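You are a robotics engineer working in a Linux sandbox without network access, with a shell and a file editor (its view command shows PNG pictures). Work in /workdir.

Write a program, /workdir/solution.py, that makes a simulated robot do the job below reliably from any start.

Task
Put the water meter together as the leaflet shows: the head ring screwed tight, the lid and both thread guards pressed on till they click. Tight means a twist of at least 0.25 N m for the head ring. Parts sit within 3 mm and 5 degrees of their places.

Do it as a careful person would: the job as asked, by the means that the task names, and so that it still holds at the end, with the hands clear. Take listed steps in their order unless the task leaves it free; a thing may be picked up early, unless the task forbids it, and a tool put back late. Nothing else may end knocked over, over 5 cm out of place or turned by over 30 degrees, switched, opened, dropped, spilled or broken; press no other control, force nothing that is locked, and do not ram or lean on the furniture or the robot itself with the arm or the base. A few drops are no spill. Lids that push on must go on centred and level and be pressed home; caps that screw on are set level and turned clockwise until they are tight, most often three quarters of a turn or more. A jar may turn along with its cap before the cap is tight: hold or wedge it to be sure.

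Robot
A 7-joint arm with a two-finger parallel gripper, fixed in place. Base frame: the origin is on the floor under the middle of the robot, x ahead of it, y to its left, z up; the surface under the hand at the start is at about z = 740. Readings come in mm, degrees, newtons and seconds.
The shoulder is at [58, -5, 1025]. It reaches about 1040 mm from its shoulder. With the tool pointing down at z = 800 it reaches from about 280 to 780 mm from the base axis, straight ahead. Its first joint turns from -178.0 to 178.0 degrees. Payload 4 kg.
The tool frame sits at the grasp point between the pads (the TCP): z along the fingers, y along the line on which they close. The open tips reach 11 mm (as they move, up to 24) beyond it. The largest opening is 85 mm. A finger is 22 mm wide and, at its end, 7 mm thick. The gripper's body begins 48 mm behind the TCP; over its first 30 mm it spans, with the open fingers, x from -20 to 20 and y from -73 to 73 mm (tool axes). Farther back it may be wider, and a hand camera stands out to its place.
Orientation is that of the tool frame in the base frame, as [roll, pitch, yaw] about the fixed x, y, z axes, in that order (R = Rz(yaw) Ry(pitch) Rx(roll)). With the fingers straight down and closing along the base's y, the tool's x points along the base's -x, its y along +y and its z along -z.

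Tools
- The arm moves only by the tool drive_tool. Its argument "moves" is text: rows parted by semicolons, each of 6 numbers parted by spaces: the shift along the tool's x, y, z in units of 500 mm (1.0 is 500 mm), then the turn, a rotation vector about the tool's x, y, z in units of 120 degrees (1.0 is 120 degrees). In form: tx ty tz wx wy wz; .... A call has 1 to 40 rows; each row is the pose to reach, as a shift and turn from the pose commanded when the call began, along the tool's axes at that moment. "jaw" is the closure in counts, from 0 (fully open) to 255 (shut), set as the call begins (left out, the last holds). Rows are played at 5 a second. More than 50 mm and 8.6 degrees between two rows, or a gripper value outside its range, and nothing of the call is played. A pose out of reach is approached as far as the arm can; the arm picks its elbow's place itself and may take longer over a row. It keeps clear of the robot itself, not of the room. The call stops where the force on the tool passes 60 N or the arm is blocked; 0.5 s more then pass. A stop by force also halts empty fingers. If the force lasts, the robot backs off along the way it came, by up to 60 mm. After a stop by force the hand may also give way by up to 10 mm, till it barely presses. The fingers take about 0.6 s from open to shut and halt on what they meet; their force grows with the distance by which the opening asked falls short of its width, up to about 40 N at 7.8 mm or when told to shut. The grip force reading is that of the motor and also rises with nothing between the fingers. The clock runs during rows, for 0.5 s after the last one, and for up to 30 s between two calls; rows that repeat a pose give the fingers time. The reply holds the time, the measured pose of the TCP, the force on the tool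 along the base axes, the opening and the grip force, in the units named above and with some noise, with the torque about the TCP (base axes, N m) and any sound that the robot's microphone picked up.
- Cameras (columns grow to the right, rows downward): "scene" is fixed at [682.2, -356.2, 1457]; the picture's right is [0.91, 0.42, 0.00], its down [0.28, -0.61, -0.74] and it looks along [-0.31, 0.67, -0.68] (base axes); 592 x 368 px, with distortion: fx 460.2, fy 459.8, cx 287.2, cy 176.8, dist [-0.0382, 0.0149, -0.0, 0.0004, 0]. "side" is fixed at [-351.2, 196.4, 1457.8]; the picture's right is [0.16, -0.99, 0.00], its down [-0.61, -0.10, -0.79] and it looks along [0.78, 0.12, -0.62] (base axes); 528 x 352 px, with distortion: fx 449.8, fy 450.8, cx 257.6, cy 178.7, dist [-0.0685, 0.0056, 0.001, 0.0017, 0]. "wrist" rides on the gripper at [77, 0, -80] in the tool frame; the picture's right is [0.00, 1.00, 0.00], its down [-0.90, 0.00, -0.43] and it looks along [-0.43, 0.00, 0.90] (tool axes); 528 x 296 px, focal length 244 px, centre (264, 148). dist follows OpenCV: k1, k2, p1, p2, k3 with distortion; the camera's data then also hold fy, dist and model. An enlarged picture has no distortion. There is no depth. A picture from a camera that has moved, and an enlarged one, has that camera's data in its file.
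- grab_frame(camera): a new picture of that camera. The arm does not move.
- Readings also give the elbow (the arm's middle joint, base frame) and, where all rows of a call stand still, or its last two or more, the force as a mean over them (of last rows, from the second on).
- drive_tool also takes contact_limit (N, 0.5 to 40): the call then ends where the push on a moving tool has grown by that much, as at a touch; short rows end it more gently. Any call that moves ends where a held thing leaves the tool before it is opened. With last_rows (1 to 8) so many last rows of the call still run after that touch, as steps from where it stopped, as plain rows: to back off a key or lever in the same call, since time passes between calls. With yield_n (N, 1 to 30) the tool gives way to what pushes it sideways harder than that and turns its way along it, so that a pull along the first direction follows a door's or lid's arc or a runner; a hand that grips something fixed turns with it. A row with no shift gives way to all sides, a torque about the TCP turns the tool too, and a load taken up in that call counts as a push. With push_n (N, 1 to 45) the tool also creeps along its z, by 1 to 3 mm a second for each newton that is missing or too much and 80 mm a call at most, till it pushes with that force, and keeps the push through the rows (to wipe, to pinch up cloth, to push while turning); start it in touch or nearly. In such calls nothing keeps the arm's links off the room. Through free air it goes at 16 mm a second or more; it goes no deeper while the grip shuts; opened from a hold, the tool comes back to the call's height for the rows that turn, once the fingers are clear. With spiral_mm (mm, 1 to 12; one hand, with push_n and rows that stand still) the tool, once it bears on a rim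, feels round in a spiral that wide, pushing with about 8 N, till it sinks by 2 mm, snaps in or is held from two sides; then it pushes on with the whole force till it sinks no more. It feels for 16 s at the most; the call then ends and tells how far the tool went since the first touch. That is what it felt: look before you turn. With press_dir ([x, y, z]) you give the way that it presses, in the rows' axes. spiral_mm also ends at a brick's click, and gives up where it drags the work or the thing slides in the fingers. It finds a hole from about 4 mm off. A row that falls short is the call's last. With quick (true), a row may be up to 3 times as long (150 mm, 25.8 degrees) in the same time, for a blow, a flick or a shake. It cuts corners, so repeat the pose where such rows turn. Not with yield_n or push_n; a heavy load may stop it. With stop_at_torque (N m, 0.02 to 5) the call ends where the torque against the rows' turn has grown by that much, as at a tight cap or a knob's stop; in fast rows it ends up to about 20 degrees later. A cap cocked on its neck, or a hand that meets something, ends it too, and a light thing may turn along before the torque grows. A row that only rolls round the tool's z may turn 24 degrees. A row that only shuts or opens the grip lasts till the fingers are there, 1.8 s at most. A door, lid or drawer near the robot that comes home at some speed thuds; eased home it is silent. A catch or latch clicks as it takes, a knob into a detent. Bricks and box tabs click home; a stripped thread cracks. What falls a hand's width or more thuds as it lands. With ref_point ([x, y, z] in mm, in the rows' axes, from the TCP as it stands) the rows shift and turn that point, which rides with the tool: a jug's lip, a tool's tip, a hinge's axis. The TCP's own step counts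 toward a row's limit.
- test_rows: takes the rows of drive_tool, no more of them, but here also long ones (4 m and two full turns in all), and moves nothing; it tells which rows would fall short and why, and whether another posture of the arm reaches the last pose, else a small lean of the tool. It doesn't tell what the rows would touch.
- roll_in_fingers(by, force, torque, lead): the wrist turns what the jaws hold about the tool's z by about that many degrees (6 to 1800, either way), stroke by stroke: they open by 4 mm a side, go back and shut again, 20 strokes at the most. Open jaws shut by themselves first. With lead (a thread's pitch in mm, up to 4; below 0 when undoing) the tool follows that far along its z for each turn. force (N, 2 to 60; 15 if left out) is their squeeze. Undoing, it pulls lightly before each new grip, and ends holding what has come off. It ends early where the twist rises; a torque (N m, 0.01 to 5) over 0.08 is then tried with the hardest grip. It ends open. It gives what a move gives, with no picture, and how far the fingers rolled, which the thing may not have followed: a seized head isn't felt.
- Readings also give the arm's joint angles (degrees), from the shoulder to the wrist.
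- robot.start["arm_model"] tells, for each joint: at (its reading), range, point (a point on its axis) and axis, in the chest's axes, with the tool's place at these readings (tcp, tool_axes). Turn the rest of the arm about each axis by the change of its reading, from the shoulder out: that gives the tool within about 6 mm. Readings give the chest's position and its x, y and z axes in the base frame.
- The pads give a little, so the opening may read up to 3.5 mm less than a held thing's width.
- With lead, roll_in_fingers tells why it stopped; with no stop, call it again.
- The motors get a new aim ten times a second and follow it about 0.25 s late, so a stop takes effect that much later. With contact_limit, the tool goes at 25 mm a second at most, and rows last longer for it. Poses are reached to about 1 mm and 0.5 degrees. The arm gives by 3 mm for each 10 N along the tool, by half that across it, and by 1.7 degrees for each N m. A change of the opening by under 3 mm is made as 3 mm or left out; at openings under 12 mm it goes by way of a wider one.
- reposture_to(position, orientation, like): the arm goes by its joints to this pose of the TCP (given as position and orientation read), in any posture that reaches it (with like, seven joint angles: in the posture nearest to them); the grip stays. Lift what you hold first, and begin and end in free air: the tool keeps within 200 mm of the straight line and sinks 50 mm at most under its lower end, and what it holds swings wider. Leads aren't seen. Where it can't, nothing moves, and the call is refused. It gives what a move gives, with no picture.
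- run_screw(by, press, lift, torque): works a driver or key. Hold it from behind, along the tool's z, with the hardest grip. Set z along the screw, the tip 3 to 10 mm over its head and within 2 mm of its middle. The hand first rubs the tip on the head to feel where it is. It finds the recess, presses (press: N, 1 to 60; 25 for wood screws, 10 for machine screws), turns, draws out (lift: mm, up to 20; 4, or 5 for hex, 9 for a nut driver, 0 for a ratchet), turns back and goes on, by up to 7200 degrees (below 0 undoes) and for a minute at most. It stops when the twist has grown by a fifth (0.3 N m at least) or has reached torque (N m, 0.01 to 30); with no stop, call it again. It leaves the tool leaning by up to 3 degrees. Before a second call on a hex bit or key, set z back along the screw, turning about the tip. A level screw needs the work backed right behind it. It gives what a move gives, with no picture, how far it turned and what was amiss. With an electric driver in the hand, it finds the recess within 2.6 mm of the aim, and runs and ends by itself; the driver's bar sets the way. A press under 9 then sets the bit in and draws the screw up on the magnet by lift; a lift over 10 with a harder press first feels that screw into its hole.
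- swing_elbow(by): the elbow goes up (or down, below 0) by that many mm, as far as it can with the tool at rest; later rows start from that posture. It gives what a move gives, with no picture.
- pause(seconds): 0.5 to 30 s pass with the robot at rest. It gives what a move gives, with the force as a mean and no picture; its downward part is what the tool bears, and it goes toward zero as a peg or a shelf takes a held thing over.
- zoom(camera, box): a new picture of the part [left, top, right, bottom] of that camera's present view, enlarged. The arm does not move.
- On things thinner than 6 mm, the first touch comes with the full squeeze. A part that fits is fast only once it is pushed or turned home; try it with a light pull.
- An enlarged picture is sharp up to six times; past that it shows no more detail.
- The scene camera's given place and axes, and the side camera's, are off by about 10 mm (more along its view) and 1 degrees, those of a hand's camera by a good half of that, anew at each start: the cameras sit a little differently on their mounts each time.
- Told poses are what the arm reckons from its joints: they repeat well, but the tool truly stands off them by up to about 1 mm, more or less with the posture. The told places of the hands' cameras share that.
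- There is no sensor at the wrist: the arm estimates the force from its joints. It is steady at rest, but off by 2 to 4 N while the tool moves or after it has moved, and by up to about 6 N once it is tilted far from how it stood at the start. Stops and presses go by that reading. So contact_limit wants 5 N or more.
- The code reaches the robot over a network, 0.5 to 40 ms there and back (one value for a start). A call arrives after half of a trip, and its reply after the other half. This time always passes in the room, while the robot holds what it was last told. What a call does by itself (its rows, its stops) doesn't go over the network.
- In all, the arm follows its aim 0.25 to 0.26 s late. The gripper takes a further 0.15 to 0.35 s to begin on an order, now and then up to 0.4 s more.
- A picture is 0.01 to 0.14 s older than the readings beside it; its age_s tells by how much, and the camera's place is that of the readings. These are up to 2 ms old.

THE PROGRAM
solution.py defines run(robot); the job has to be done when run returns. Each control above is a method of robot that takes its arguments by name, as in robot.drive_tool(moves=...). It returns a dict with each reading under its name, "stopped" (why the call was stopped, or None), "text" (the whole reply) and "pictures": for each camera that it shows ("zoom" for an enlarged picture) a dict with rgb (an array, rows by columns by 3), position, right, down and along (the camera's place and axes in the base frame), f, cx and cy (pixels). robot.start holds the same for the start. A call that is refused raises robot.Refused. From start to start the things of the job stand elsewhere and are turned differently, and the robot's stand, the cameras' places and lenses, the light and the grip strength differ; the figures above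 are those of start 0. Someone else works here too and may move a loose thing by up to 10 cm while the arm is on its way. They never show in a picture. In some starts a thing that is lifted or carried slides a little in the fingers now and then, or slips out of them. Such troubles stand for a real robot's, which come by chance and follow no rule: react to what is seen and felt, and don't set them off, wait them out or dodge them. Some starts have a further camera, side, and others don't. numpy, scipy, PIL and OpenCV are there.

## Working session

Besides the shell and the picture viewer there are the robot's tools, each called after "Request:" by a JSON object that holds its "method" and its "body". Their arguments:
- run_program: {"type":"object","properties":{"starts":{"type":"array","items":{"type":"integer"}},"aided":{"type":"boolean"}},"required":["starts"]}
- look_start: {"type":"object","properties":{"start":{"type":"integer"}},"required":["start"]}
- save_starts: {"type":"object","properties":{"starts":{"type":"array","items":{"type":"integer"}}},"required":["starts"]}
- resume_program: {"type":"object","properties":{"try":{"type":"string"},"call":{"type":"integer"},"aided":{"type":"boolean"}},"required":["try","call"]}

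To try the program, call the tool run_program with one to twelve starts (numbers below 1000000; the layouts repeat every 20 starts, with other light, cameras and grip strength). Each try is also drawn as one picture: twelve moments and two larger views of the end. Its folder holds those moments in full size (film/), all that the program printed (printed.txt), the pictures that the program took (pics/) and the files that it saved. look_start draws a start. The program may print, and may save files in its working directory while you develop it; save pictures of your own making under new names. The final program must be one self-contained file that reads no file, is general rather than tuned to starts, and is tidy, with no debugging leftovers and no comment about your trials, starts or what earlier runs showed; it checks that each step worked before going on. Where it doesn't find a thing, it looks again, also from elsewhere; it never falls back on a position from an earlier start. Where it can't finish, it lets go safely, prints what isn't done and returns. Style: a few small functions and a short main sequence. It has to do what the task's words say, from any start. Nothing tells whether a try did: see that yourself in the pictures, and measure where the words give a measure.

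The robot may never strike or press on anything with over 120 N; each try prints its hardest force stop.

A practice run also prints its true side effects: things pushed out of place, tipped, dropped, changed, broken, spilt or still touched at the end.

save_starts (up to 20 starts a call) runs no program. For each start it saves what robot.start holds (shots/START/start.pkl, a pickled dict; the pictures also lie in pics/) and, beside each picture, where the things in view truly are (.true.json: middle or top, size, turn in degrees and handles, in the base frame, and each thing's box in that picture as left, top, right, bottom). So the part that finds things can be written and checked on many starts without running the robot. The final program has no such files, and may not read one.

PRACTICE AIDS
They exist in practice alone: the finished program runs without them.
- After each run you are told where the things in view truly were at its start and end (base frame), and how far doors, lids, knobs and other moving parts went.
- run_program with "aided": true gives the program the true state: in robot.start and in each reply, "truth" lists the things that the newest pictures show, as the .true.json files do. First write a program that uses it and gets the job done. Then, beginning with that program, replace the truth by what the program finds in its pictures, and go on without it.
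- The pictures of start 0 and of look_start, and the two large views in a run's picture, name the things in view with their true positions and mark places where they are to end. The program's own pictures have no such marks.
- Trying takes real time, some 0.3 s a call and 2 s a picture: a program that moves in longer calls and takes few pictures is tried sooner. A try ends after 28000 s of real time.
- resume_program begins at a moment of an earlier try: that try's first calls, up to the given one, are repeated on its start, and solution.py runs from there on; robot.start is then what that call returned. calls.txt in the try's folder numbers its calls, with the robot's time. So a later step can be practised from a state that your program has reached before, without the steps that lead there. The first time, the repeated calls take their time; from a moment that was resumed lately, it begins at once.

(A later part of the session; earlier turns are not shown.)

```bash
cd /workdir; cat dev/p5_parts.py dev/p6_bench.py
```

```text
# ---------------------------------------------------------------- the parts

@dataclass(eq=False)
class Part:
    name: str
    colour: str
    shape: Round
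    radius: float  # at its widest
    width: float  # between the fingers
    grip: float  # height of the fingertips over its foot
    seat: float  # height of its foot over the table once it is fitted
    entry: float  # how far short of its seat it first meets the meter
    slack: float = 2.5  # how far short of its seat it may stop before it is screwed or pressed
    squeeze: float = 3.0


SIEVE = Part('sieve basket', 'black', Round([(21, 0), (21, 25)], 19), 21, 42, 17.5, 52, 17)
CUP = Part('measuring cup', 'white', Round([(18, 0), (18, 31)], 16), 18, 36, 23.5, 55, 22)
IMPELLER = Part('impeller', 'orange', Round([(6, 32), (6, 47)]), 14.5, 12, 33, 58, 28)
PLATE = Part('bearing plate', 'green', Round([(20, 4), (20, 14)], 6.5), 20, 40, 4, 82, 23)
REGISTER = Part('dial register', 'white', Round([(20.5, 0), (20.5, 23), (19.5, 24)]), 20.5, 41, 6, 96, 9)
SEAL = Part('seal ring', 'red', Round([(28.5, 0), (28.5, 5)], 24.7), 28.5, 6, 1, FLANGE_Z, 64, squeeze=6)
HEAD = Part('head ring', 'gold', Round([(28.5, 0), (28.5, 20), (25, 24), (25, 62), (24, 63)], 17),
            28.5, 50, 36, 61, 59, slack=9)
LID = Part('dial lid', 'blue', Round([(28, 0), (28, 10), (26.3, 12)]), 28, 56, 2, 117, 7, slack=4)
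GUARD = Part('thread guard', 'yellow', Guard(), 18, 33, 5, PIPE_Z - 16.5, 14.5, slack=12, squeeze=9)
GUARDS = GUARD, replace(GUARD, name='second thread guard')
PARTS = SIEVE, CUP, IMPELLER, PLATE, REGISTER, SEAL, HEAD, LID, *GUARDS
SEAL_REST = 10.0  # the height of the wooden rest on which the seal is laid out


def spot(view, part, middle, half):
    """Places where a patch of the part's colour and size lies on the table, the best first."""
    height = SEAL_REST if part is SEAL else 0.6 * part.shape.height
    plan = Plan(view, at_height(middle, TABLE + height), half, 2.0)
    colour, table = plan.draw(view.mask(part.colour)), plan.draw(view.mask('table'))
    out = np.hypot(*plan.offsets(part.radius + 20)) - part.radius
    patch, around = out < -2, (out > 8) & (out < 20)
    if part is SEAL:
        patch, around = abs(out + 2) < 3, around | (out < -9)
    score = plan.mean(colour, patch) - plan.mean(colour, around)
    score *= plan.mean(table, around) > 0.25
    return [at_height(plan.points[cell], TABLE) for cell in plan.peaks(score, 0.2)]


def looks_like(view, part, pose):
    """Whether the part's top has the right colour; only the register has a dark counter."""
    shape = part.shape
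    rim = circle((shape.outline[-1, 0] + shape.hole) / 2 if shape.hole else 5, shape.height)[0]
    if part is REGISTER:
        face = np.vstack([circle(r, shape.height)[0] for r in (4, 7, 10, 13)])
        light = view.sample(view.smooth[..., 1], placed(face, pose))
        if np.percentile(light, 6) > 0.8 * np.median(light):
            return False
        rim = circle(17, shape.height)[0]
    return view.sample(view.mask(part.colour), placed(rim, pose)).mean() > 0.3


def measure(eye, part, guess, freedom, shape=None, spins=(0,)):
    """Fit the part in an enlarged picture; it must show its edges and its colour."""
    size = np.hypot(part.radius, part.shape.height / 2) + max(freedom[:3]) + 4
    view = eye.zoom(placed(part.shape.height / 2 * Z, guess), size)
    fits = [fit(view, shape or part.shape, moved(guess, [0, 0, 0, 0, 0, spin]), freedom) for spin in spins]
    pose, edges = max(fits, key=lambda f: f[1].support(f[0]))
    if edges.support(pose) < (0.4 if part is SEAL else 0.55) or not looks_like(view, part, pose):
        raise Trouble(f'the {part.name} is not where it was expected')
    return pose


def measure_loose(eye, part, place):
    """The pose of a part that stands near this place on the table."""
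    if part is SEAL:
        return measure(eye, part, (place + 6 * Z, np.eye(3)), [8, 8, 8, 0, 0, 0])
    if part in GUARDS:
        return measure(eye, part, (place, np.eye(3)), [7, 7, 1, 0, 0, 16], spins=range(0, 180, 30))
    return measure(eye, part, (place, np.eye(3)), [10, 10, 1, 0, 0, 0])


def rest_direction(eye, pose):
    """The compass direction of the wooden rest under the seal, or None if there is none."""
    view = eye.zoom(pose[0], 45)
    bar = np.array([[x, y, 3] for x in range(-20, 21, 4) for y in (-4, 0, 4)], float)
    wood = view.mask('wood')
    shares = {angle: view.sample(wood, placed(bar, (pose[0], turn(angle * Z)))).mean()
              for angle in range(0, 180, 3)}
    best = [2 * angle for angle, share in shares.items() if share > max(0.4, max(shares.values()) - 0.1)]
    return bearing(sum(map(compass, best))) / 2 if best else None


def mouth_contrast(eye, pose):
    """How plainly a bore shows in the -x end of a guard."""
    view = eye.zoom(pose[0] + 16 * Z, 28)
    end = moved(pose, [-9.5, 0, 16.5, 0, 90, 0])
    rings = [view.sample(view.smooth.sum(axis=2), placed(circle(r, 0)[0], end)) for r in (11.5, 14.8)]
    return float(np.mean(abs(rings[0] - rings[1])))


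# ---------------------------------------------------------------- the bench

def hand_points(opening):
    """Points on the outside of the fingers, the camera and the gripper's box, in the tool frame."""
    finger = (11, 0, 0), (11, 7, 0), (11, 14, 10), (14, 14, 35), (14, 32, 42), (19, 32, 65)
    points = [(way * x, side * (opening / 2 + y), tip_length(opening) - back)
              for x, y, back in finger for side in (1, -1) for way in (1, 0, -1)]
    points += [(x, y, z) for x, z in ((97, -80), (68, -72), (-56, -90), (-34, -90)) for y in (-30, 0, 30)]
    return np.array(points)


def grasp_of(part, pitch, side=0):
    """The part's pose in the tool frame; the seal is taken by its wall, on one side."""
    axes = tool_axes(0) @ turn(pitch * Y)
    low_corner = 11 * abs(np.sin(np.radians(pitch))) if part.grip < 7 else 0
    tips = (part.grip + low_corner) * Z + side * 25.2 * Y
    return tip_length(part.width) * Z - tips @ axes, axes.T


class Bench:
    """What is known of the housing, the loose parts and the leaflet, and safe ways between them."""

    def __init__(self, hand):
        self.hand, self.eye = hand, Eye(hand)
        self.housing = find_housing(self.eye)
        self.top = TABLE + RIM_Z  # of the meter as built so far
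        self.places = {}
        self.paper = np.zeros((201, 201), np.uint8)
        self.leaflet = np.zeros((0, 4))
        pos, axes = self.housing
        self.back = axes[:, 1] * np.sign(axes[:, 1] @ (pos - SHOULDER))

    def move(self, pos, axes, speed=40.0):
        """Go up, across and down, by way of the front where a place lies beside the leaflet."""
        hand = self.hand
        safe = self.top + 15 + (hand.pos[2] - hand.held()[0][2] if hand.grasp else 25)
        hand.rise(safe)
        stops = [(hand.pos, hand.aim), (at_height(pos, max(pos[2], safe)), axes)]
        if length((pos - hand.pos)[:2]) > 120:
            for point, turned in stops:
                behind = (point - self.housing[0]) @ self.back
                if behind > 90 and point[2] < TABLE + 300:
                    hand.travel(point - self.back * (behind - 30), turned, speed)
        hand.travel(*stops[1], speed)
        if pos[2] < safe:
            hand.go(pos)

    def note_leaflet(self, view):
        """Add the white sheet behind the housing; it slopes up from its edge."""
        plan = Plan(view, self.housing[0], 500, 5)
        white = (plan.draw(view.mask('white')) > 0.5) & ((plan.points - self.housing[0]) @ self.back > 40)
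        self.paper |= cv2.morphologyEx(np.uint8(white), cv2.MORPH_OPEN, np.ones((2, 2)))
        sheet = cv2.morphologyEx(self.paper, cv2.MORPH_CLOSE, np.ones((5, 5)))
        count, labels, stats, _ = cv2.connectedComponentsWithStats(sheet)
        sheet = (stats[labels, cv2.CC_STAT_AREA] > 300) & (labels > 0)
        depth = 5 * distance_transform_edt(binary_fill_holes(sheet))[::2, ::2]
        points = plan.points[::2, ::2][depth > 0]
        self.leaflet = np.c_[points[:, :2], TABLE + 1.45 * depth[depth > 0], np.full(len(points), 5)]

    def obstacles(self, part):
        """Upright cylinders, as x, y, top and radius, of all but this part."""
        things = [[*self.housing[0][:2], self.top, 29]]
        things += [[*placed(x * X, self.housing)[:2], TABLE + 55, 17] for x in (-55, -35, 35, 55)]
        things += [[*pose[0][:2], pose[0][2] + other.shape.height, other.radius + 1]
                   for other, pose in self.places.items() if other is not part]
        return np.vstack([things, self.leaflet])

    def choose_grasp(self, part, pose, spins):
        """The part's pose, spun about its axis, and the reachable grasp with most room."""
        things = self.obstacles(part)
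        things = things[np.linalg.norm(things[:, :2] - pose[0][:2], axis=1) < 190]
        body, options = hand_points(part.width + 14), []
        for spin, pitch, side in product(spins, range(-30, 31, 5), (1, -1) if part is SEAL else (0,)):
            spun, grasp = moved(pose, [0, 0, 0, 0, 0, spin]), grasp_of(part, pitch, side)
            pos, axes = tool_pose(grasp, spun)
            if in_reach(pos, axes) and in_reach(pos + (self.top + 15 - TABLE) * Z, axes):
                points = placed(body, (pos, axes))[:, None]
                gaps = np.linalg.norm(points[..., :2] - things[:, :2], axis=2) - things[:, 3]
                room = np.maximum(gaps, points[..., 2] - things[:, 2]).min(initial=15)
                effort = 0.4 * abs(pitch) + 0.01 * abs(roll_at(pos, bearing(spun[1][:, 0])) - 45)
                options.append((room + 2 * min(room - 4, 0) - effort, spun, grasp))
        if not options:
            raise Trouble(f'the {part.name} is out of reach')
        return max(options, key=lambda option: option[0])[1:]

    def scan(self, point, parts, distance=300, turned=-45):
        """Look down on a point and note which of these parts are to be seen."""
        self.move(*vantage(point, azimuth(point) + turned, distance, 40))
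        view = self.eye.look()
        self.note_leaflet(view)
        for part in parts:
            taken = [pose[0] for other, pose in self.places.items() if other.shape is part.shape]
            for place in spot(view, part, self.housing[0], 500)[:4]:
                if part not in self.places and all(length((place - p)[:2]) > 30 for p in taken + [self.housing[0]]):
                    with suppress(Trouble):
                        self.places[part] = measure_loose(self.eye, part, place)

    def survey(self, parts, first=()):
        """Look for these parts from one place after another until all are found."""
        along = self.housing[1][:, 0]
        stops = [(point, 230, -45) for point in first]
        for turned, behind, steps in ((-45, -20, (0, 230, -230)), (-135, 20, (-120, 120)),
                                      (-90, -60, (350, 0, -350))):
            stops += [(self.housing[0] + step * along + behind * self.back, 320, turned) for step in steps]
        for point, distance, turned in stops:
            missing = [part for part in parts if part not in self.places]
            if missing:
                with suppress(Trouble):
                    self.scan(point, missing, distance, turned)
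```

```bash
cd /workdir; cat dev/p7_steps.py; cat dev/build.sh dev/hook.py dev/x_log.py dev/off.py dev/sf.py dev/lg.sh dev/mont.py
```

```text
# ---------------------------------------------------------------- handling a part

def grasp_spins(bench, part):
    """Look at a part that can be taken from certain sides only; give those sides as spins."""
    eye, pose = bench.eye, bench.places[part]
    if part is SEAL:
        direction = rest_direction(eye, pose)
        if direction is not None:
            return [direction - bearing(pose[1][:, 0]) + spin for spin in (0, 180)]
    return range(0, 360, 10)


def find_mouth(bench, part):
    """Look at both ends of a guard and note its pose with the open one ahead."""
    pose, ends = bench.places[part], []
    for spin in (0, 180):
        pose = moved(pose, [0, 0, 0, 0, 0, spin])
        bench.move(*vantage(pose[0] + 16 * Z, bearing(pose[1][:, 0]), 100, -15))
        pose = measure(bench.eye, part, pose, [4, 4, 2, 0, 0, 10])
        ends.append((mouth_contrast(bench.eye, pose), pose))
    bench.places[part] = min(ends, key=lambda end: end[0])[1]


def check_grip(hand, part):
    if abs(hand.opening - part.width) > 2.4 or hand.reply['grasp_force'] < 6:
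        raise Trouble(f'the {part.name} is not in the fingers')


def pick(bench, part):
    """Come down on the part, checking all the way that it is still there, and grip it."""
    hand, eye = bench.hand, bench.eye
    spins = range(0, 360, 10)
    if part in GUARDS:
        find_mouth(bench, part)
        spins = [0]
    if part is SEAL:
        place = bench.places[part][0]
        bench.move(*vantage(place, azimuth(place) - 90, 150, 30))
        spins = grasp_spins(bench, part)
    pose, grasp = bench.choose_grasp(part, bench.places[part], spins)
    hand.jaws(part.width + (10 if part is SEAL else 14))
    pos, axes = tool_pose(grasp, pose)
    bench.move(pos + 70 * Z, axes)
    for height in (part.shape.height - part.grip + 12, 0, None):
        seen = measure(eye, part, pose, [4, 4, 2, 0, 0, 6 * (part in GUARDS)])
        pose = at_height(seen[0], seen[0][2] if part is SEAL else TABLE), seen[1]
        if height is not None:
            pos, axes = tool_pose(grasp, pose)
            if hand.go(pos + height * Z, axes, contact_limit=6):
                raise Trouble(f'the fingers met something at the {part.name}')
    hand.hold(pose)
    hand.grasp[0][1] = grasp[0][1]
    hand.jaws(part.width - part.squeeze)
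    check_grip(hand, part)


def see_held(bench, part):
    """Measure how the part sits in the fingers."""
    check_grip(bench.hand, part)
    bench.hand.hold(measure(bench.eye, part, bench.hand.held(), [4, 1, 5, 2, 8, 2 * (part in GUARDS)]))


def align(bench, part, pose):
    for _ in range(2):
        see_held(bench, part)
        bench.hand.settle(*tool_pose(bench.hand.grasp, pose))


def carry(bench, part, pose):
    bench.move(*tool_pose(bench.hand.grasp, pose), speed=25)
    check_grip(bench.hand, part)


def insert(bench, part, seat, way):
    """Feed the held part gently along -way to its seat, trying round about where it catches."""
    hand = bench.hand
    across = np.cross(way, seat[1][:, 1]), seat[1][:, 1]
    for a, b in ((0, 0), (0, 0), (1, 0), (-1, 0), (0, 1), (0, -1)):
        align(bench, part, (seat[0] + (part.entry + 3) * way + a * across[0] + b * across[1], seat[1]))
        hand.shift(-(part.entry + 4.5) * way, step=3, contact_limit=6)
        check_grip(hand, part)
        short = (hand.held()[0] - seat[0]) @ way
        if short < part.slack:
            return
        hand.shift((part.entry + 4 - short) * way, step=5)
    raise Trouble(f'the {part.name} does not go in')


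def release(hand, part, lift=45):
    hand.jaws(part.width + 12)
    hand.grasp = None
    hand.shift(lift * Z, step=10)


def press(hand, way):
    """Push along -way, harder step by step, until it clicks."""
    start, rest = hand.pos, hand.force @ way
    while 'click' not in hand.reply['text'] and hand.force @ way - rest < 48 and (start - hand.pos) @ way < 20:
        hand.shift(-3 * way, step=1.5)
    clicked = 'click' in hand.reply['text']
    hand.shift(way * max(0, hand.force @ way - rest) * 0.5, step=3)
    return clicked


def seat_of(bench, part):
    return bench.housing[0] + part.seat * Z, bench.housing[1]


def see_seated(bench, part):
    """Check in a picture that the part sits level and down in its place."""
    seat = seat_of(bench, part)
    look = vantage(seat[0] + part.shape.height * Z, bearing(seat[1][:, 0]), 75 + 30 * (part is SEAL))
    bench.hand.go(*look)
    bench.hand.jaws(85)
    sunk = part.shape.above(part.entry) if part in (SIEVE, CUP) else None
    pose = measure(bench.eye, part, seat, [2, 2, 4, 4, 4, 0], sunk)
    if pose[0][2] - seat[0][2] > 3 or tilt(pose) > 5:
        raise Trouble(f'the {part.name} is not down in its place')
    return pose


# ---------------------------------------------------------------- the steps

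def stack(bench, part):
    """Lower a part on to the meter and let it go."""
    seat = seat_of(bench, part)
    carry(bench, part, (at_height(seat[0], bench.top + 15), seat[1]))
    insert(bench, part, seat, Z)
    release(bench.hand, part)


def slip_on_seal(bench, part):
    """No finger fits between the seal and the stack, so the seal slides down by itself."""
    pos, axes = bench.housing
    carry(bench, part, (at_height(pos, bench.top + 15), axes))
    align(bench, part, (at_height(pos, bench.top + 1.5), axes))
    release(bench.hand, part, 20)


def screw_tight(bench):
    hand = bench.hand
    hand.jaws(HEAD.width + 14)
    pos, axes = tool_pose(grasp_of(HEAD, 0), moved(seat_of(bench, HEAD), [0, 0, 6, 0, 0, 0]))
    hand.settle(pos + 45 * Z, axes)
    hand.go(pos, contact_limit=6)
    for _ in range(3):
        hand.read(hand.robot.roll_in_fingers(by=1440, force=20, torque=0.35, lead=2))
        if 'torque asked' in hand.reply['text']:
            break
    else:
        raise Trouble('the head ring does not come tight')
    hand.jaws(75)
    hand.shift(45 * Z)


def press_lid(bench):
    hand = bench.hand
    hand.jaws(0)
    top = seat_of(bench, LID)[0] + (LID.shape.height + tip_length(0)) * Z
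    hand.settle(top + 10 * Z, tool_axes(bearing(bench.housing[1][:, 0])))
    hand.go(top, contact_limit=6)
    clicked = press(hand, Z)
    hand.shift(30 * Z)
    if not clicked:
        LOG('NO CLICK lid')


def push_on_guard(bench, part):
    hand, (pos, axes) = bench.hand, bench.housing
    out = axes[:, 0] * (-1 if part is GUARDS[0] else 1)
    seat = pos + part.seat * Z + (PIPE_END - part.entry + 9.5) * out, turn(bearing(-out) * Z)
    carry(bench, part, (seat[0] + (part.entry + 8) * out + 10 * Z, seat[1]))
    insert(bench, part, seat, out)
    clicked = press(hand, out)
    release(hand, part)
    bench.places[part] = measure(bench.eye, part, seat, [4, 2, 2, 10, 3, 3])
    if not clicked:
        LOG('NO CLICK guard')


def recover(bench, part):
    """Put down what is still held, get clear, and look for the part anew."""
    hand, place = bench.hand, bench.places.pop(part, bench.housing)
    if hand.grasp and hand.reply['grasp_force'] > 6 and hand.opening > 2:
        pos, axes = tool_pose(hand.grasp, (at_height(place[0], place[0][2] + 15), place[1]))
        bench.move(pos, axes, speed=25)
        hand.shift(-25 * Z, step=3, contact_limit=6)
    lost = at_height(hand.pos, TABLE)
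    hand.jaws(min(hand.opening + 12, 85))
    hand.grasp = None
    bench.survey([part], first=[lost, (lost + at_height(place[0], TABLE)) / 2])


def fit_part(bench, part):
    """Fetch one part and fit it, starting over where something goes wrong."""
    for attempts_left in range(4, -1, -1):
        try:
            if part not in bench.places:
                raise Trouble(f'the {part.name} was not found')
            pick(bench, part)
            if part in GUARDS:
                return push_on_guard(bench, part)
            (slip_on_seal if part is SEAL else stack)(bench, part)
            bench.top = max(bench.top, TABLE + part.seat + part.shape.height)
            if part is HEAD:
                screw_tight(bench)
            if part is LID:
                press_lid(bench)
            see_seated(bench, part)
            del bench.places[part]
            return
        except Trouble:
            recover(bench, part)
            if not attempts_left or part not in bench.places:
                raise


def run(robot):
    hand, todo = Hand(robot), list(PARTS)
    try:
        bench = Bench(hand)
        bench.survey(PARTS)
        while todo:
            fit_part(bench, todo[0])
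            todo.pop(0)
    except (Trouble, robot.Refused) as why:
        print(f'Stopped, because {why}. Not fitted: ' + ', '.join(part.name for part in todo))
    hand.rise(TABLE + 220)
#!/bin/bash
cd /workdir/dev; if [ -n "$1" ]; then cat p[0-9]*.py hook.py "$@" > ../solution.py; else cat p[0-9]*.py > ../solution.py; fi; python3 -m py_compile ../solution.py && wc -l ../solution.py


# ================================================================ dev hooks
import pickle, time, traceback
np.set_printoptions(precision=2, suppress=True, linewidth=200)
def LOG(*a):
    with open('log.txt','a') as f: print(*a,file=f)
class Spy:
    def __init__(s,robot):
        s.r=robot; s.start=robot.start; s.Refused=robot.Refused; s.n=0; s.last=robot.start; s.pics=[]; s.truth0=[]
    def __getattr__(s,name):
        def call(**kw):
            s.n+=1
            r=getattr(s.r,name)(**kw)
            k={a:b for a,b in kw.items() if a!='moves'}
            if 'position' in r:
                s.last=r
                extra=[l for l in r['text'].split('\n') if l.split(':')[0] not in ('time_s','position','orientation','contact_force','moment','opening','grasp_force','joint angles','elbow','chest position','chest axes',"joints allow a turn about the tool's z of")]
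                LOG(f"  #{s.n} t{r['time_s']} {'' if name=='drive_tool' else name}{k or ''} r{kw.get('moves','').count(';')+1} P{r['position']} O{r['orientation']} F{r['contact_force']} M{r['moment']} op{r['opening']} g{r['grasp_force']} J{[round(j) for j in r['joint angles']]}",*extra)
            else: LOG(f"  #{s.n} {name} {k}")
            if "truth" in r: s.truth=s.truth0=r["truth"]
            for c,p in r.get('pictures',{}).items(): p['n']=s.n; p['truth']=s.truth0; p['hand']=(s.last['position'],s.last['orientation'],s.last['opening'])
            s.pics+=[dict(p) for p in r.get('pictures',{}).values()]
            return r
        return call
_fit,_run,_measure=fit,run,measure
G={}
def fit(view,shape,guess,freedom):
    p,e=_fit(view,shape,guess,freedom); G['cand'].append((e.support(p),p,view,shape,guess)); return p,e
def caller(): return '<'.join(f.name for f in traceback.extract_stack()[-3::-1][:4] if f.name not in('w','measure','run','_run','<module>','fit_part'))
def measure(eye,part,guess,freedom,*a,**k):
    G['cand']=[]; ok=False; R=G['robot']
    try:
        p=_measure(eye,part,guess,freedom,*a,**k); ok=True; return p
    finally:
        if G['cand']:
            s,p,v,sh,g=max(G['cand'],key=lambda c:c[0])
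            R.fits.append((len(R.pics)-1,part.name+' '+caller().split('<')[0]+('' if ok else ' NO'),p))
            T=[t for t in getattr(R,'truth0',[]) if t['name'] in part.name]
            LOG(f"see#{R.n}",'ok' if ok else 'NO',part.name,caller(),p[0],'d',(p[0]-guess[0])@guess[1],'rot',turn_between(guess[1],p[1]),'tilt',round(tilt(p),1),'sup',round(s,2),'col',looks_like(v,part,p),*[('T',t['centre'],t['tilt']) for t in T])
def _ti(self,*a): Exception.__init__(self,*a); LOG('TROUBLE',*a,caller())
Trouble.__init__=_ti
def trace(f,show=False):
    def w(*a,**k):
        if not show: LOG('==',f.__name__,*[x.name for x in a if isinstance(x,Part)],'#',G['robot'].n)
        r=f(*a,**k)
        if show: LOG('->',f.__name__,show(r,*a))
        return r
    return w
for n in ('fit_part','recover'): globals()[n]=trace(globals()[n])
calibrate=trace(calibrate,lambda r,eye,p:(r[0],round(bearing(r[1][:,0]),2),eye.mount))
mouth_contrast=trace(mouth_contrast,lambda r,*a:round(r,3))
rest_direction=trace(rest_direction,lambda r,*a:r)
press=trace(press,lambda r,*a:r)
insert=trace(insert,lambda r,b,part,seat,way:(b.hand.held()[0]-seat[0])@seat[1])
Bench.choose_grasp=trace(Bench.choose_grasp,lambda r,*a:(round(bearing(r[0][1][:,0])),'pitch',round(turn_between(tool_axes(0),r[1][1].T)[1])))
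_bi=Bench.__init__
def bi(s,h): G['bench']=s; _bi(s,h)
Bench.__init__=bi
def run(robot):
    robot=G['robot']=Spy(robot); robot.fits=[]; G['cand']=[]; t=time.time(); c=time.process_time()
    try: _run(robot); LOG('END')
    except Exception: LOG(traceback.format_exc()); print('CRASH')
    b=G['bench']; LOG('real',round(time.time()-t),'cpu',round(time.process_time()-c))
    for p in robot.pics: p['rgb']=cv2.imencode('.png',p['rgb'])[1]
    pickle.dump(dict(pics=robot.pics,truth=robot.start.get('truth'),housing=getattr(b,'housing',None),mount=b.eye.mount,fits=robot.fits,leaflet=getattr(b,'leaflet',None)),open('data.pkl','wb'))
import sys,pickle,glob,time,os
sys.path.insert(0,'/workdir/dev')
exec(''.join(open(f).read() for f in sorted(glob.glob('/workdir/dev/p[0-9]*.py'))))
from mont import montage
np.set_printoptions(precision=2, suppress=True, linewidth=200)
def draw(view,shape,pose,edges=None,sc=1,crop=None):
    im=cv2.resize(view.rgb[...,::-1],None,fx=sc,fy=sc,interpolation=cv2.INTER_CUBIC)
    pts,_=shape.edges((view.pose()[0]-pose[0])@pose[1])
    px=view.project(placed(pts,pose))
    for p in px: cv2.circle(im,tuple(np.int32(((p+.5)*sc-.5)*16)),12,(0,0,255),-1,cv2.LINE_AA,4)
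    if edges is not None:
        for p in (edges.pixels+edges.normals*edges.at[:,None])[edges.found]: cv2.circle(im,tuple(np.int32(((p+.5)*sc-.5)*16)),10,(255,0,0),-1,cv2.LINE_AA,4)
    if crop:
        c=np.int32((px.min(0)+px.max(0))/2*sc); im=cv2.copyMakeBorder(im,crop,crop,crop,crop,0)[c[1]:c[1]+2*crop,c[0]:c[0]+2*crop]
    return im
def load(run):
    d=pickle.load(open(run+'/data.pkl','rb'))
    for p in d['pics']:
        if p['rgb'].ndim<3: p['rgb']=cv2.imdecode(p['rgb'],1)
    return d
def LOG(*a): print(*a)
from off import *
# sf.py run[,run] patterns [cols]
ims=[];lab=[]
for run in sys.argv[1].split(','):
  pat=sys.argv[2].split(',') if len(sys.argv)>2 else ['']
  d=load(glob.glob(f'/workdir/runs/*{run}')[0]); parts={p.name:p.shape for p in PARTS}
  for i,tag,pose in d['fits']:
    n=d['pics'][i]['n']
    if not any((p in tag if not p.isdigit() else int(p)==n) for p in pat): continue
    sh=next((s for n,s in parts.items() if tag.startswith(n)),HOUSING)
    v=View(d['pics'][i],d['mount']); ims.append(draw(v,sh,pose,crop=150)); lab.append(f"{n} {tag}")
montage(ims[:30],int(sys.argv[3]) if len(sys.argv)>3 else 5,labels=lab)
#!/bin/bash
# short log: own notes, plus calls with options/sounds
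grep -v -E '^  #[0-9]+ (zoom|grab_frame)' "$1/log.txt" | grep -v -E '^  #[0-9]+ t[0-9.]+  r[0-9]+ P.*J\[[^]]*\]$' | sed -E "s/ O\[[^]]*\]//; s/ J\[[^]]*\]//; s/ M\[[^]]*\]//" | cut -c1-${2:-260}
import sys,cv2,numpy as np
def montage(ims,cols,out='/workdir/tmp/a.png',scale=1.0,labels=None):
    ims=[cv2.resize(i,None,fx=scale,fy=scale,interpolation=cv2.INTER_CUBIC if scale>1 else cv2.INTER_AREA) if scale!=1 else i.copy() for i in ims]
    h=max(i.shape[0] for i in ims); w=max(i.shape[1] for i in ims)
    rows=(len(ims)+cols-1)//cols
    o=np.zeros((rows*h,cols*w,3),np.uint8)
    for k,i in enumerate(ims):
        if labels: cv2.putText(i,str(labels[k]),(3,14),0,0.5,(0,255,255),1)
        o[k//cols*h:k//cols*h+i.shape[0],k%cols*w:k%cols*w+i.shape[1]]=i
    cv2.imwrite(out,o)
if __name__=='__main__':
    cols=int(sys.argv[1]); sc=float(sys.argv[2]); fs=sys.argv[3:]
    montage([cv2.imread(f) for f in fs],cols,scale=sc,labels=[f.split('/')[-1][:-4] for f in fs])
```

```bash
cd /workdir; dev/lg.sh runs/020_start0 220 | grep -v -E 'NO |TROUBLE' | head -60; ls runs/020_start0 runs/020_start0/pics | head -30; ls shots/0 shots/0/pics; cat shots/0/pics/*scene*.true.json | head -c 2500
```

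```text
-> calibrate (array([452.15, 324.67, 740.  ]), -45.1, array([-3.21,  1.09, -3.68, -0.13,  0.34,  0.62]))
see#27 ok impeller measure_loose<scan<survey [379.61 243.47 743.72] d [-0.53 -1.2   3.72] rot [-0.  0. -0.] tilt 0.0 sup 0.85 col True ('T', [380.0, 243.0, 763.0], 0)
see#32 ok seal ring measure_loose<scan<survey [490.67 158.74 750.62] d [-1.47  2.06  4.62] rot [-0. -0.  0.] tilt 0.0 sup 0.73 col True ('T', [491.0, 159.0, 752.0], 0)
see#36 ok dial lid measure_loose<scan<survey [542.21  78.27 742.74] d [0.07 3.59 2.74] rot [ 0. -0.  0.] tilt 0.0 sup 0.86 col True ('T', [544.0, 77.0, 746.0], 0)
see#37 ok thread guard measure_loose<scan<survey [356.74 190.14 740.27] d [-1.41  1.47  0.27] rot [  0.    -0.   141.58] tilt 0.0 sup 0.72 col True ('T', [294.0, 429.0, 756.0], 90) ('T', [357.0, 191.0, 756.0], 90)
see#56 ok sieve basket measure_loose<scan<survey [249.21 365.06 738.65] d [-0.93 -3.61 -1.35] rot [-0.  0.  0.] tilt 0.0 sup 0.83 col True ('T', [250.0, 366.0, 752.0], 0)
see#61 ok bearing plate measure_loose<scan<survey [355.18 389.69 740.43] d [-0.97  3.02  0.43] rot [-0. -0. -0.] tilt 0.0 sup 0.94 col True ('T', [356.0, 390.0, 747.0], 0)
see#69 ok second thread guard measure_loose<scan<survey [293.21 428.51 743.77] d [-2.94 -0.16  3.77] rot [  0.    -0.   116.48] tilt 0.0 sup 0.65 col True ('T', [294.0, 429.0, 756.0], 90) ('T', [357.0, 191.0, 756.0], 90)
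see#76 ok dial register measure_loose<scan<survey [144.33 441.48 740.5 ] d [ 4.18 -1.19  0.5 ] rot [-0.  0.  0.] tilt 0.0 sup 0.7 col True ('T', [145.0, 442.0, 752.0], 0)
see#78 ok head ring measure_loose<scan<survey [404.85 103.76 739.72] d [-1.3  11.09 -0.28] rot [-0. -0.  0.] tilt 0.0 sup 0.6 col True ('T', [405.0, 106.0, 771.0], 0)
== fit_part sieve basket # 98
-> choose_grasp (-70, 'pitch', 0)
  #99 t70.9 {'jaw': 88} r1 P[202.0, 522.6, 1059.3] F[0.5, 2.2, -3.0] op55.9 g0.0 mean force: [0.59, 2.16, -2.95]
  #101 t75.2  r2 P[249.3, 365.1, 848.6] F[0.6, 1.3, -2.5] op55.9 g0.0 mean force: [0.58, 1.29, -2.41]
see#102 ok sieve basket pick [250.05 364.65 740.11] d [0.67 0.65 1.46] rot [ 0. -0.  0.] tilt 0.0 sup 0.93 col True ('T', [250.0, 366.0, 752.0], 0)
  #103 t78.0 {'contact_limit': 6} r5 P[249.6, 365.0, 799.6] F[0.2, 1.7, -1.2] op55.9 g0.1
see#104 ok sieve basket pick [249.97 364.73 740.31] d [-0.1  -0.05  0.31] rot [ 0. -0.  0.] tilt 0.0 sup 0.86 col True ('T', [250.0, 366.0, 752.0], 0)
  #105 t79.6 {'contact_limit': 6} r3 P[250.1, 365.0, 780.0] F[-0.5, 2.7, -2.1] op55.9 g0.0
see#106 ok sieve basket pick [249.97 364.87 740.35] d [-0.13  0.05  0.35] rot [ 0. -0. -0.] tilt 0.0 sup 0.85 col True ('T', [250.0, 366.0, 752.0], 0)
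  #107 t81.0 {'jaw': 139} r1 P[250.2, 365.1, 780.2] F[-0.3, 2.4, 0.2] op41.1 g18.2 mean force: [-0.51, 2.6, -1.1]
see#111 ok sieve basket see_held<align<insert [453.16 323.95 823.95] d [ 0.85  0.08 -0.06] rot [-0.17 -0.74  0.  ] tilt 0.9 sup 0.88 col True ('T', [453.0, 325.0, 837.0], 0)
see#113 ok sieve basket see_held<align<insert [451.24 324.46 812.62] d [-0.53 -0.08  0.09] rot [0.39 0.2  0.  ] tilt 0.5 sup 0.91 col True ('T', [451.0, 325.0, 825.0], 1)
  #116 t92.5 {'contact_limit': 6} r9 P[452.8, 324.3, 831.7] F[0.0, -1.1, 0.7] op41.1 g17.8
-> insert [ 0.84  0.06 -0.28]
  #117 t93.9 {'jaw': 94} r1 P[452.6, 324.2, 831.7] F[0.5, -0.5, -2.7] op53.6 g0.0 mean force: [0.49, -0.41, -2.61]
  #120 t97.9 {'jaw': 1} r1 P[451.6, 324.8, 891.1] F[0.0, 1.3, -4.8] op84.8 g0.0 mean force: [-0.06, 1.27, -4.73]
see#121 ok sieve basket see_seated [451.92 324.72 792.63] d [-0.19 -0.13  0.63] rot [-0.05  0.84 -0.  ] tilt 0.8 sup 0.93 col True ('T', [453.0, 325.0, 804.0], 0)
== fit_part measuring cup # 121
== recover measuring cup # 121
  #122 t98.7 {'jaw': 1} r1 P[451.6, 324.8, 891.2] F[0.0, 1.2, -4.8] op84.8 g0.2 mean force: [-0.05, 1.27, -4.77]
END
real 125 cpu 14
runs/020_start0:
calls.txt
data.pkl
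film
film.png
log.txt
pics
printed.txt
solution.py

runs/020_start0/pics:
000_scene.json
000_scene.png
000_side.json
000_side.png
000_wrist.json
000_wrist.png
002_wrist.json
002_wrist.png
003_zoom.json
003_zoom.png
006_zoom.json
006_zoom.png
008_zoom.json
008_zoom.png
011_zoom.json
011_zoom.png
013_zoom.json
013_zoom.png
016_zoom.json
shots/0:
pics
start.pkl

shots/0/pics:
000_scene.json
000_scene.png
000_scene.true.json
000_side.json
000_side.png
000_side.true.json
000_wrist.json
000_wrist.png
000_wrist.true.json
{"time_s": 0.0, "things": [{"name": "sieve basket", "centre": [250.0, 366.0, 752.0], "size": [42.0, 42.0, 25.0], "yaw": 73.0, "tilt": 0, "foot_top_z": [740.0, 765.0], "box": [236, 152, 254, 172]}, {"name": "measuring cup", "centre": [326.0, 639.0, 755.0], "size": [36.0, 36.0, 31.0], "yaw": -177.0, "tilt": 0, "foot_top_z": [740.0, 771.0], "box": [309, 101, 324, 118]}, {"name": "impeller", "centre": [380.0, 243.0, 763.0], "size": [29.0, 28.0, 47.0], "yaw": 166.0, "tilt": 0, "foot_top_z": [740.0, 787.0], "box": [265, 199, 280, 221]}, {"name": "bearing plate", "centre": [356.0, 390.0, 747.0], "size": [40.0, 40.0, 14.0], "yaw": 27.0, "tilt": 0, "foot_top_z": [740.0, 754.0], "box": [281, 162, 298, 176]}, {"name": "dial register", "centre": [145.0, 442.0, 752.0], "size": [41.0, 41.0, 24.0], "yaw": 141.0, "tilt": 0, "foot_top_z": [740.0, 764.0], "box": [214, 125, 231, 142]}, {"name": "seal ring", "centre": [491.0, 159.0, 752.0], "size": [57.0, 57.0, 5.0], "yaw": -45.0, "tilt": 0, "foot_top_z": [750.0, 755.0], "box": [291, 246, 322, 272]}, {"name": "head ring", "centre": [405.0, 106.0, 771.0], "size": [57.0, 57.0, 63.0], "yaw": 14.0, "tilt": 0, "foot_top_z": [740.0, 803.0], "box": [238, 237, 269, 281]}, {"name": "dial lid", "centre": [544.0, 77.0, 746.0], "size": [56.0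, 56.0, 12.0], "yaw": 64.0, "tilt": 0, "foot_top_z": [740.0, 752.0], "box": [301, 290, 333, 321]}, {"name": "thread guard", "centre": [294.0, 429.0, 756.0], "size": [33.0, 33.0, 19.0], "yaw": -127.0, "tilt": 90, "foot_top_z": [740.0, 773.0], "box": [266, 143, 280, 158]}, {"name": "thread guard", "centre": [357.0, 191.0, 756.0], "size": [33.0, 33.0, 19.0], "yaw": -102.0, "tilt": 90, "foot_top_z": [740.0, 773.0], "box": [242, 216, 260, 234]}, {"name": "leaflet", "centre": [653.0, 472.0, 873.0], "size": [420.0, 193.0, 265.0], "yaw": -27.0, "tilt": 0, "foot_top_z": [740.0, 1005.0], "box": [330, 37, 571, 264]}]}
```

View /workdir/start0/pics/000_scene.png

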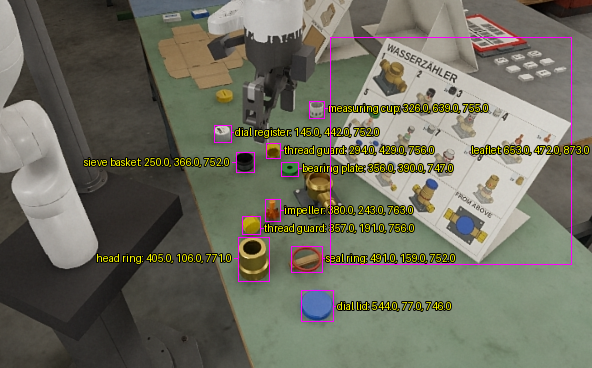

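```bash
cd /workdir; python3 dev/mont.py 3 1 runs/020_start0/pics/*wrist.png; ls runs/020_start0/pics/*wrist.png; cat dev/x_collect.py; ls runs/009_start20 runs/008_start22
```

```text
runs/020_start0/pics/000_wrist.png
runs/020_start0/pics/002_wrist.png
runs/020_start0/pics/023_wrist.png
runs/020_start0/pics/046_wrist.png
runs/020_start0/pics/062_wrist.png
runs/020_start0/pics/079_wrist.png
runs/020_start0/pics/088_wrist.png
runs/020_start0/pics/095_wrist.png
runs/020_start0/pics/097_wrist.png
runs/020_start0/pics/104_wrist.png
runs/020_start0/pics/139_wrist.png
runs/020_start0/pics/145_wrist.png
runs/020_start0/pics/152_wrist.png
runs/020_start0/pics/158_wrist.png
runs/020_start0/pics/165_wrist.png
runs/020_start0/pics/172_wrist.png
runs/020_start0/pics/178_wrist.png
runs/020_start0/pics/185_wrist.png
runs/020_start0/pics/187_wrist.png
runs/020_start0/pics/194_wrist.png
def run(robot):
    robot=Spy(robot); pose=T=None
    try:
        hand=Hand(robot); eye=Eye(hand)
        views=sweep(eye)
        found=[f for v in views for f in spot_housings(v,v.hit(v.centre,TABLE),600)]
        LOG([(s,p[0],bearing(p[1][:,0])) for s,p in found])
        sc=View(robot.start['pictures']['scene'],np.zeros(6)); aim=sc.hit(sc.centre,TABLE)
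        pose=min(found,key=lambda f:length(f[1][0]-aim)/500-f[0])[1]
        h=bearing(pose[1][:,0]); h=h if roll_at(pose[0],h)>0 else h+180
        pose=(pose[0],turn(Z*h)); top=pose[0]+54*Z
        robot.tags=[]
        for dh,height,back in [(0,260,40),(0,150,20),(0,140,77),(-90,140,77),(-90,250,20),(-180,260,120),(-180,150,20),(-180,140,77)]:
            eye.aim(top,h+dh,height,back); eye.zoom(pose[0]+45*Z,70)
        for u,v in [(230,-110),(0,-110),(-230,-110)]:
            P=placed(np.array([u,v,0.]),pose)
            eye.aim(P,azimuth(P)-30,400,70); eye.look()
        T=[t for t in robot.start.get('truth',[]) if t['name'] in ('sieve basket','measuring cup','impeller','bearing plate','dial register','seal ring','head ring','dial lid','thread guard')]
        T.sort(key=lambda t:azimuth(np.array(t['centre'])))
        for t in T:
            P=at_height(t['centre'],TABLE)
            eye.aim(P,azimuth(P)-45,250,55); eye.look(); eye.zoom(np.array(t['centre']),42)
    except Exception: LOG(traceback.format_exc()); print('FAIL')
    pickle.dump(dict(pics=robot.pics,truth=robot.start.get('truth'),pose=pose,T=T),open('data.pkl','wb'))
runs/008_start22:
calls.txt
film
film.png
log.txt
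pics
printed.txt
solution.py

runs/009_start20:
calls.txt
data.pkl
film
film.png
log.txt
pics
printed.txt
solution.py
```

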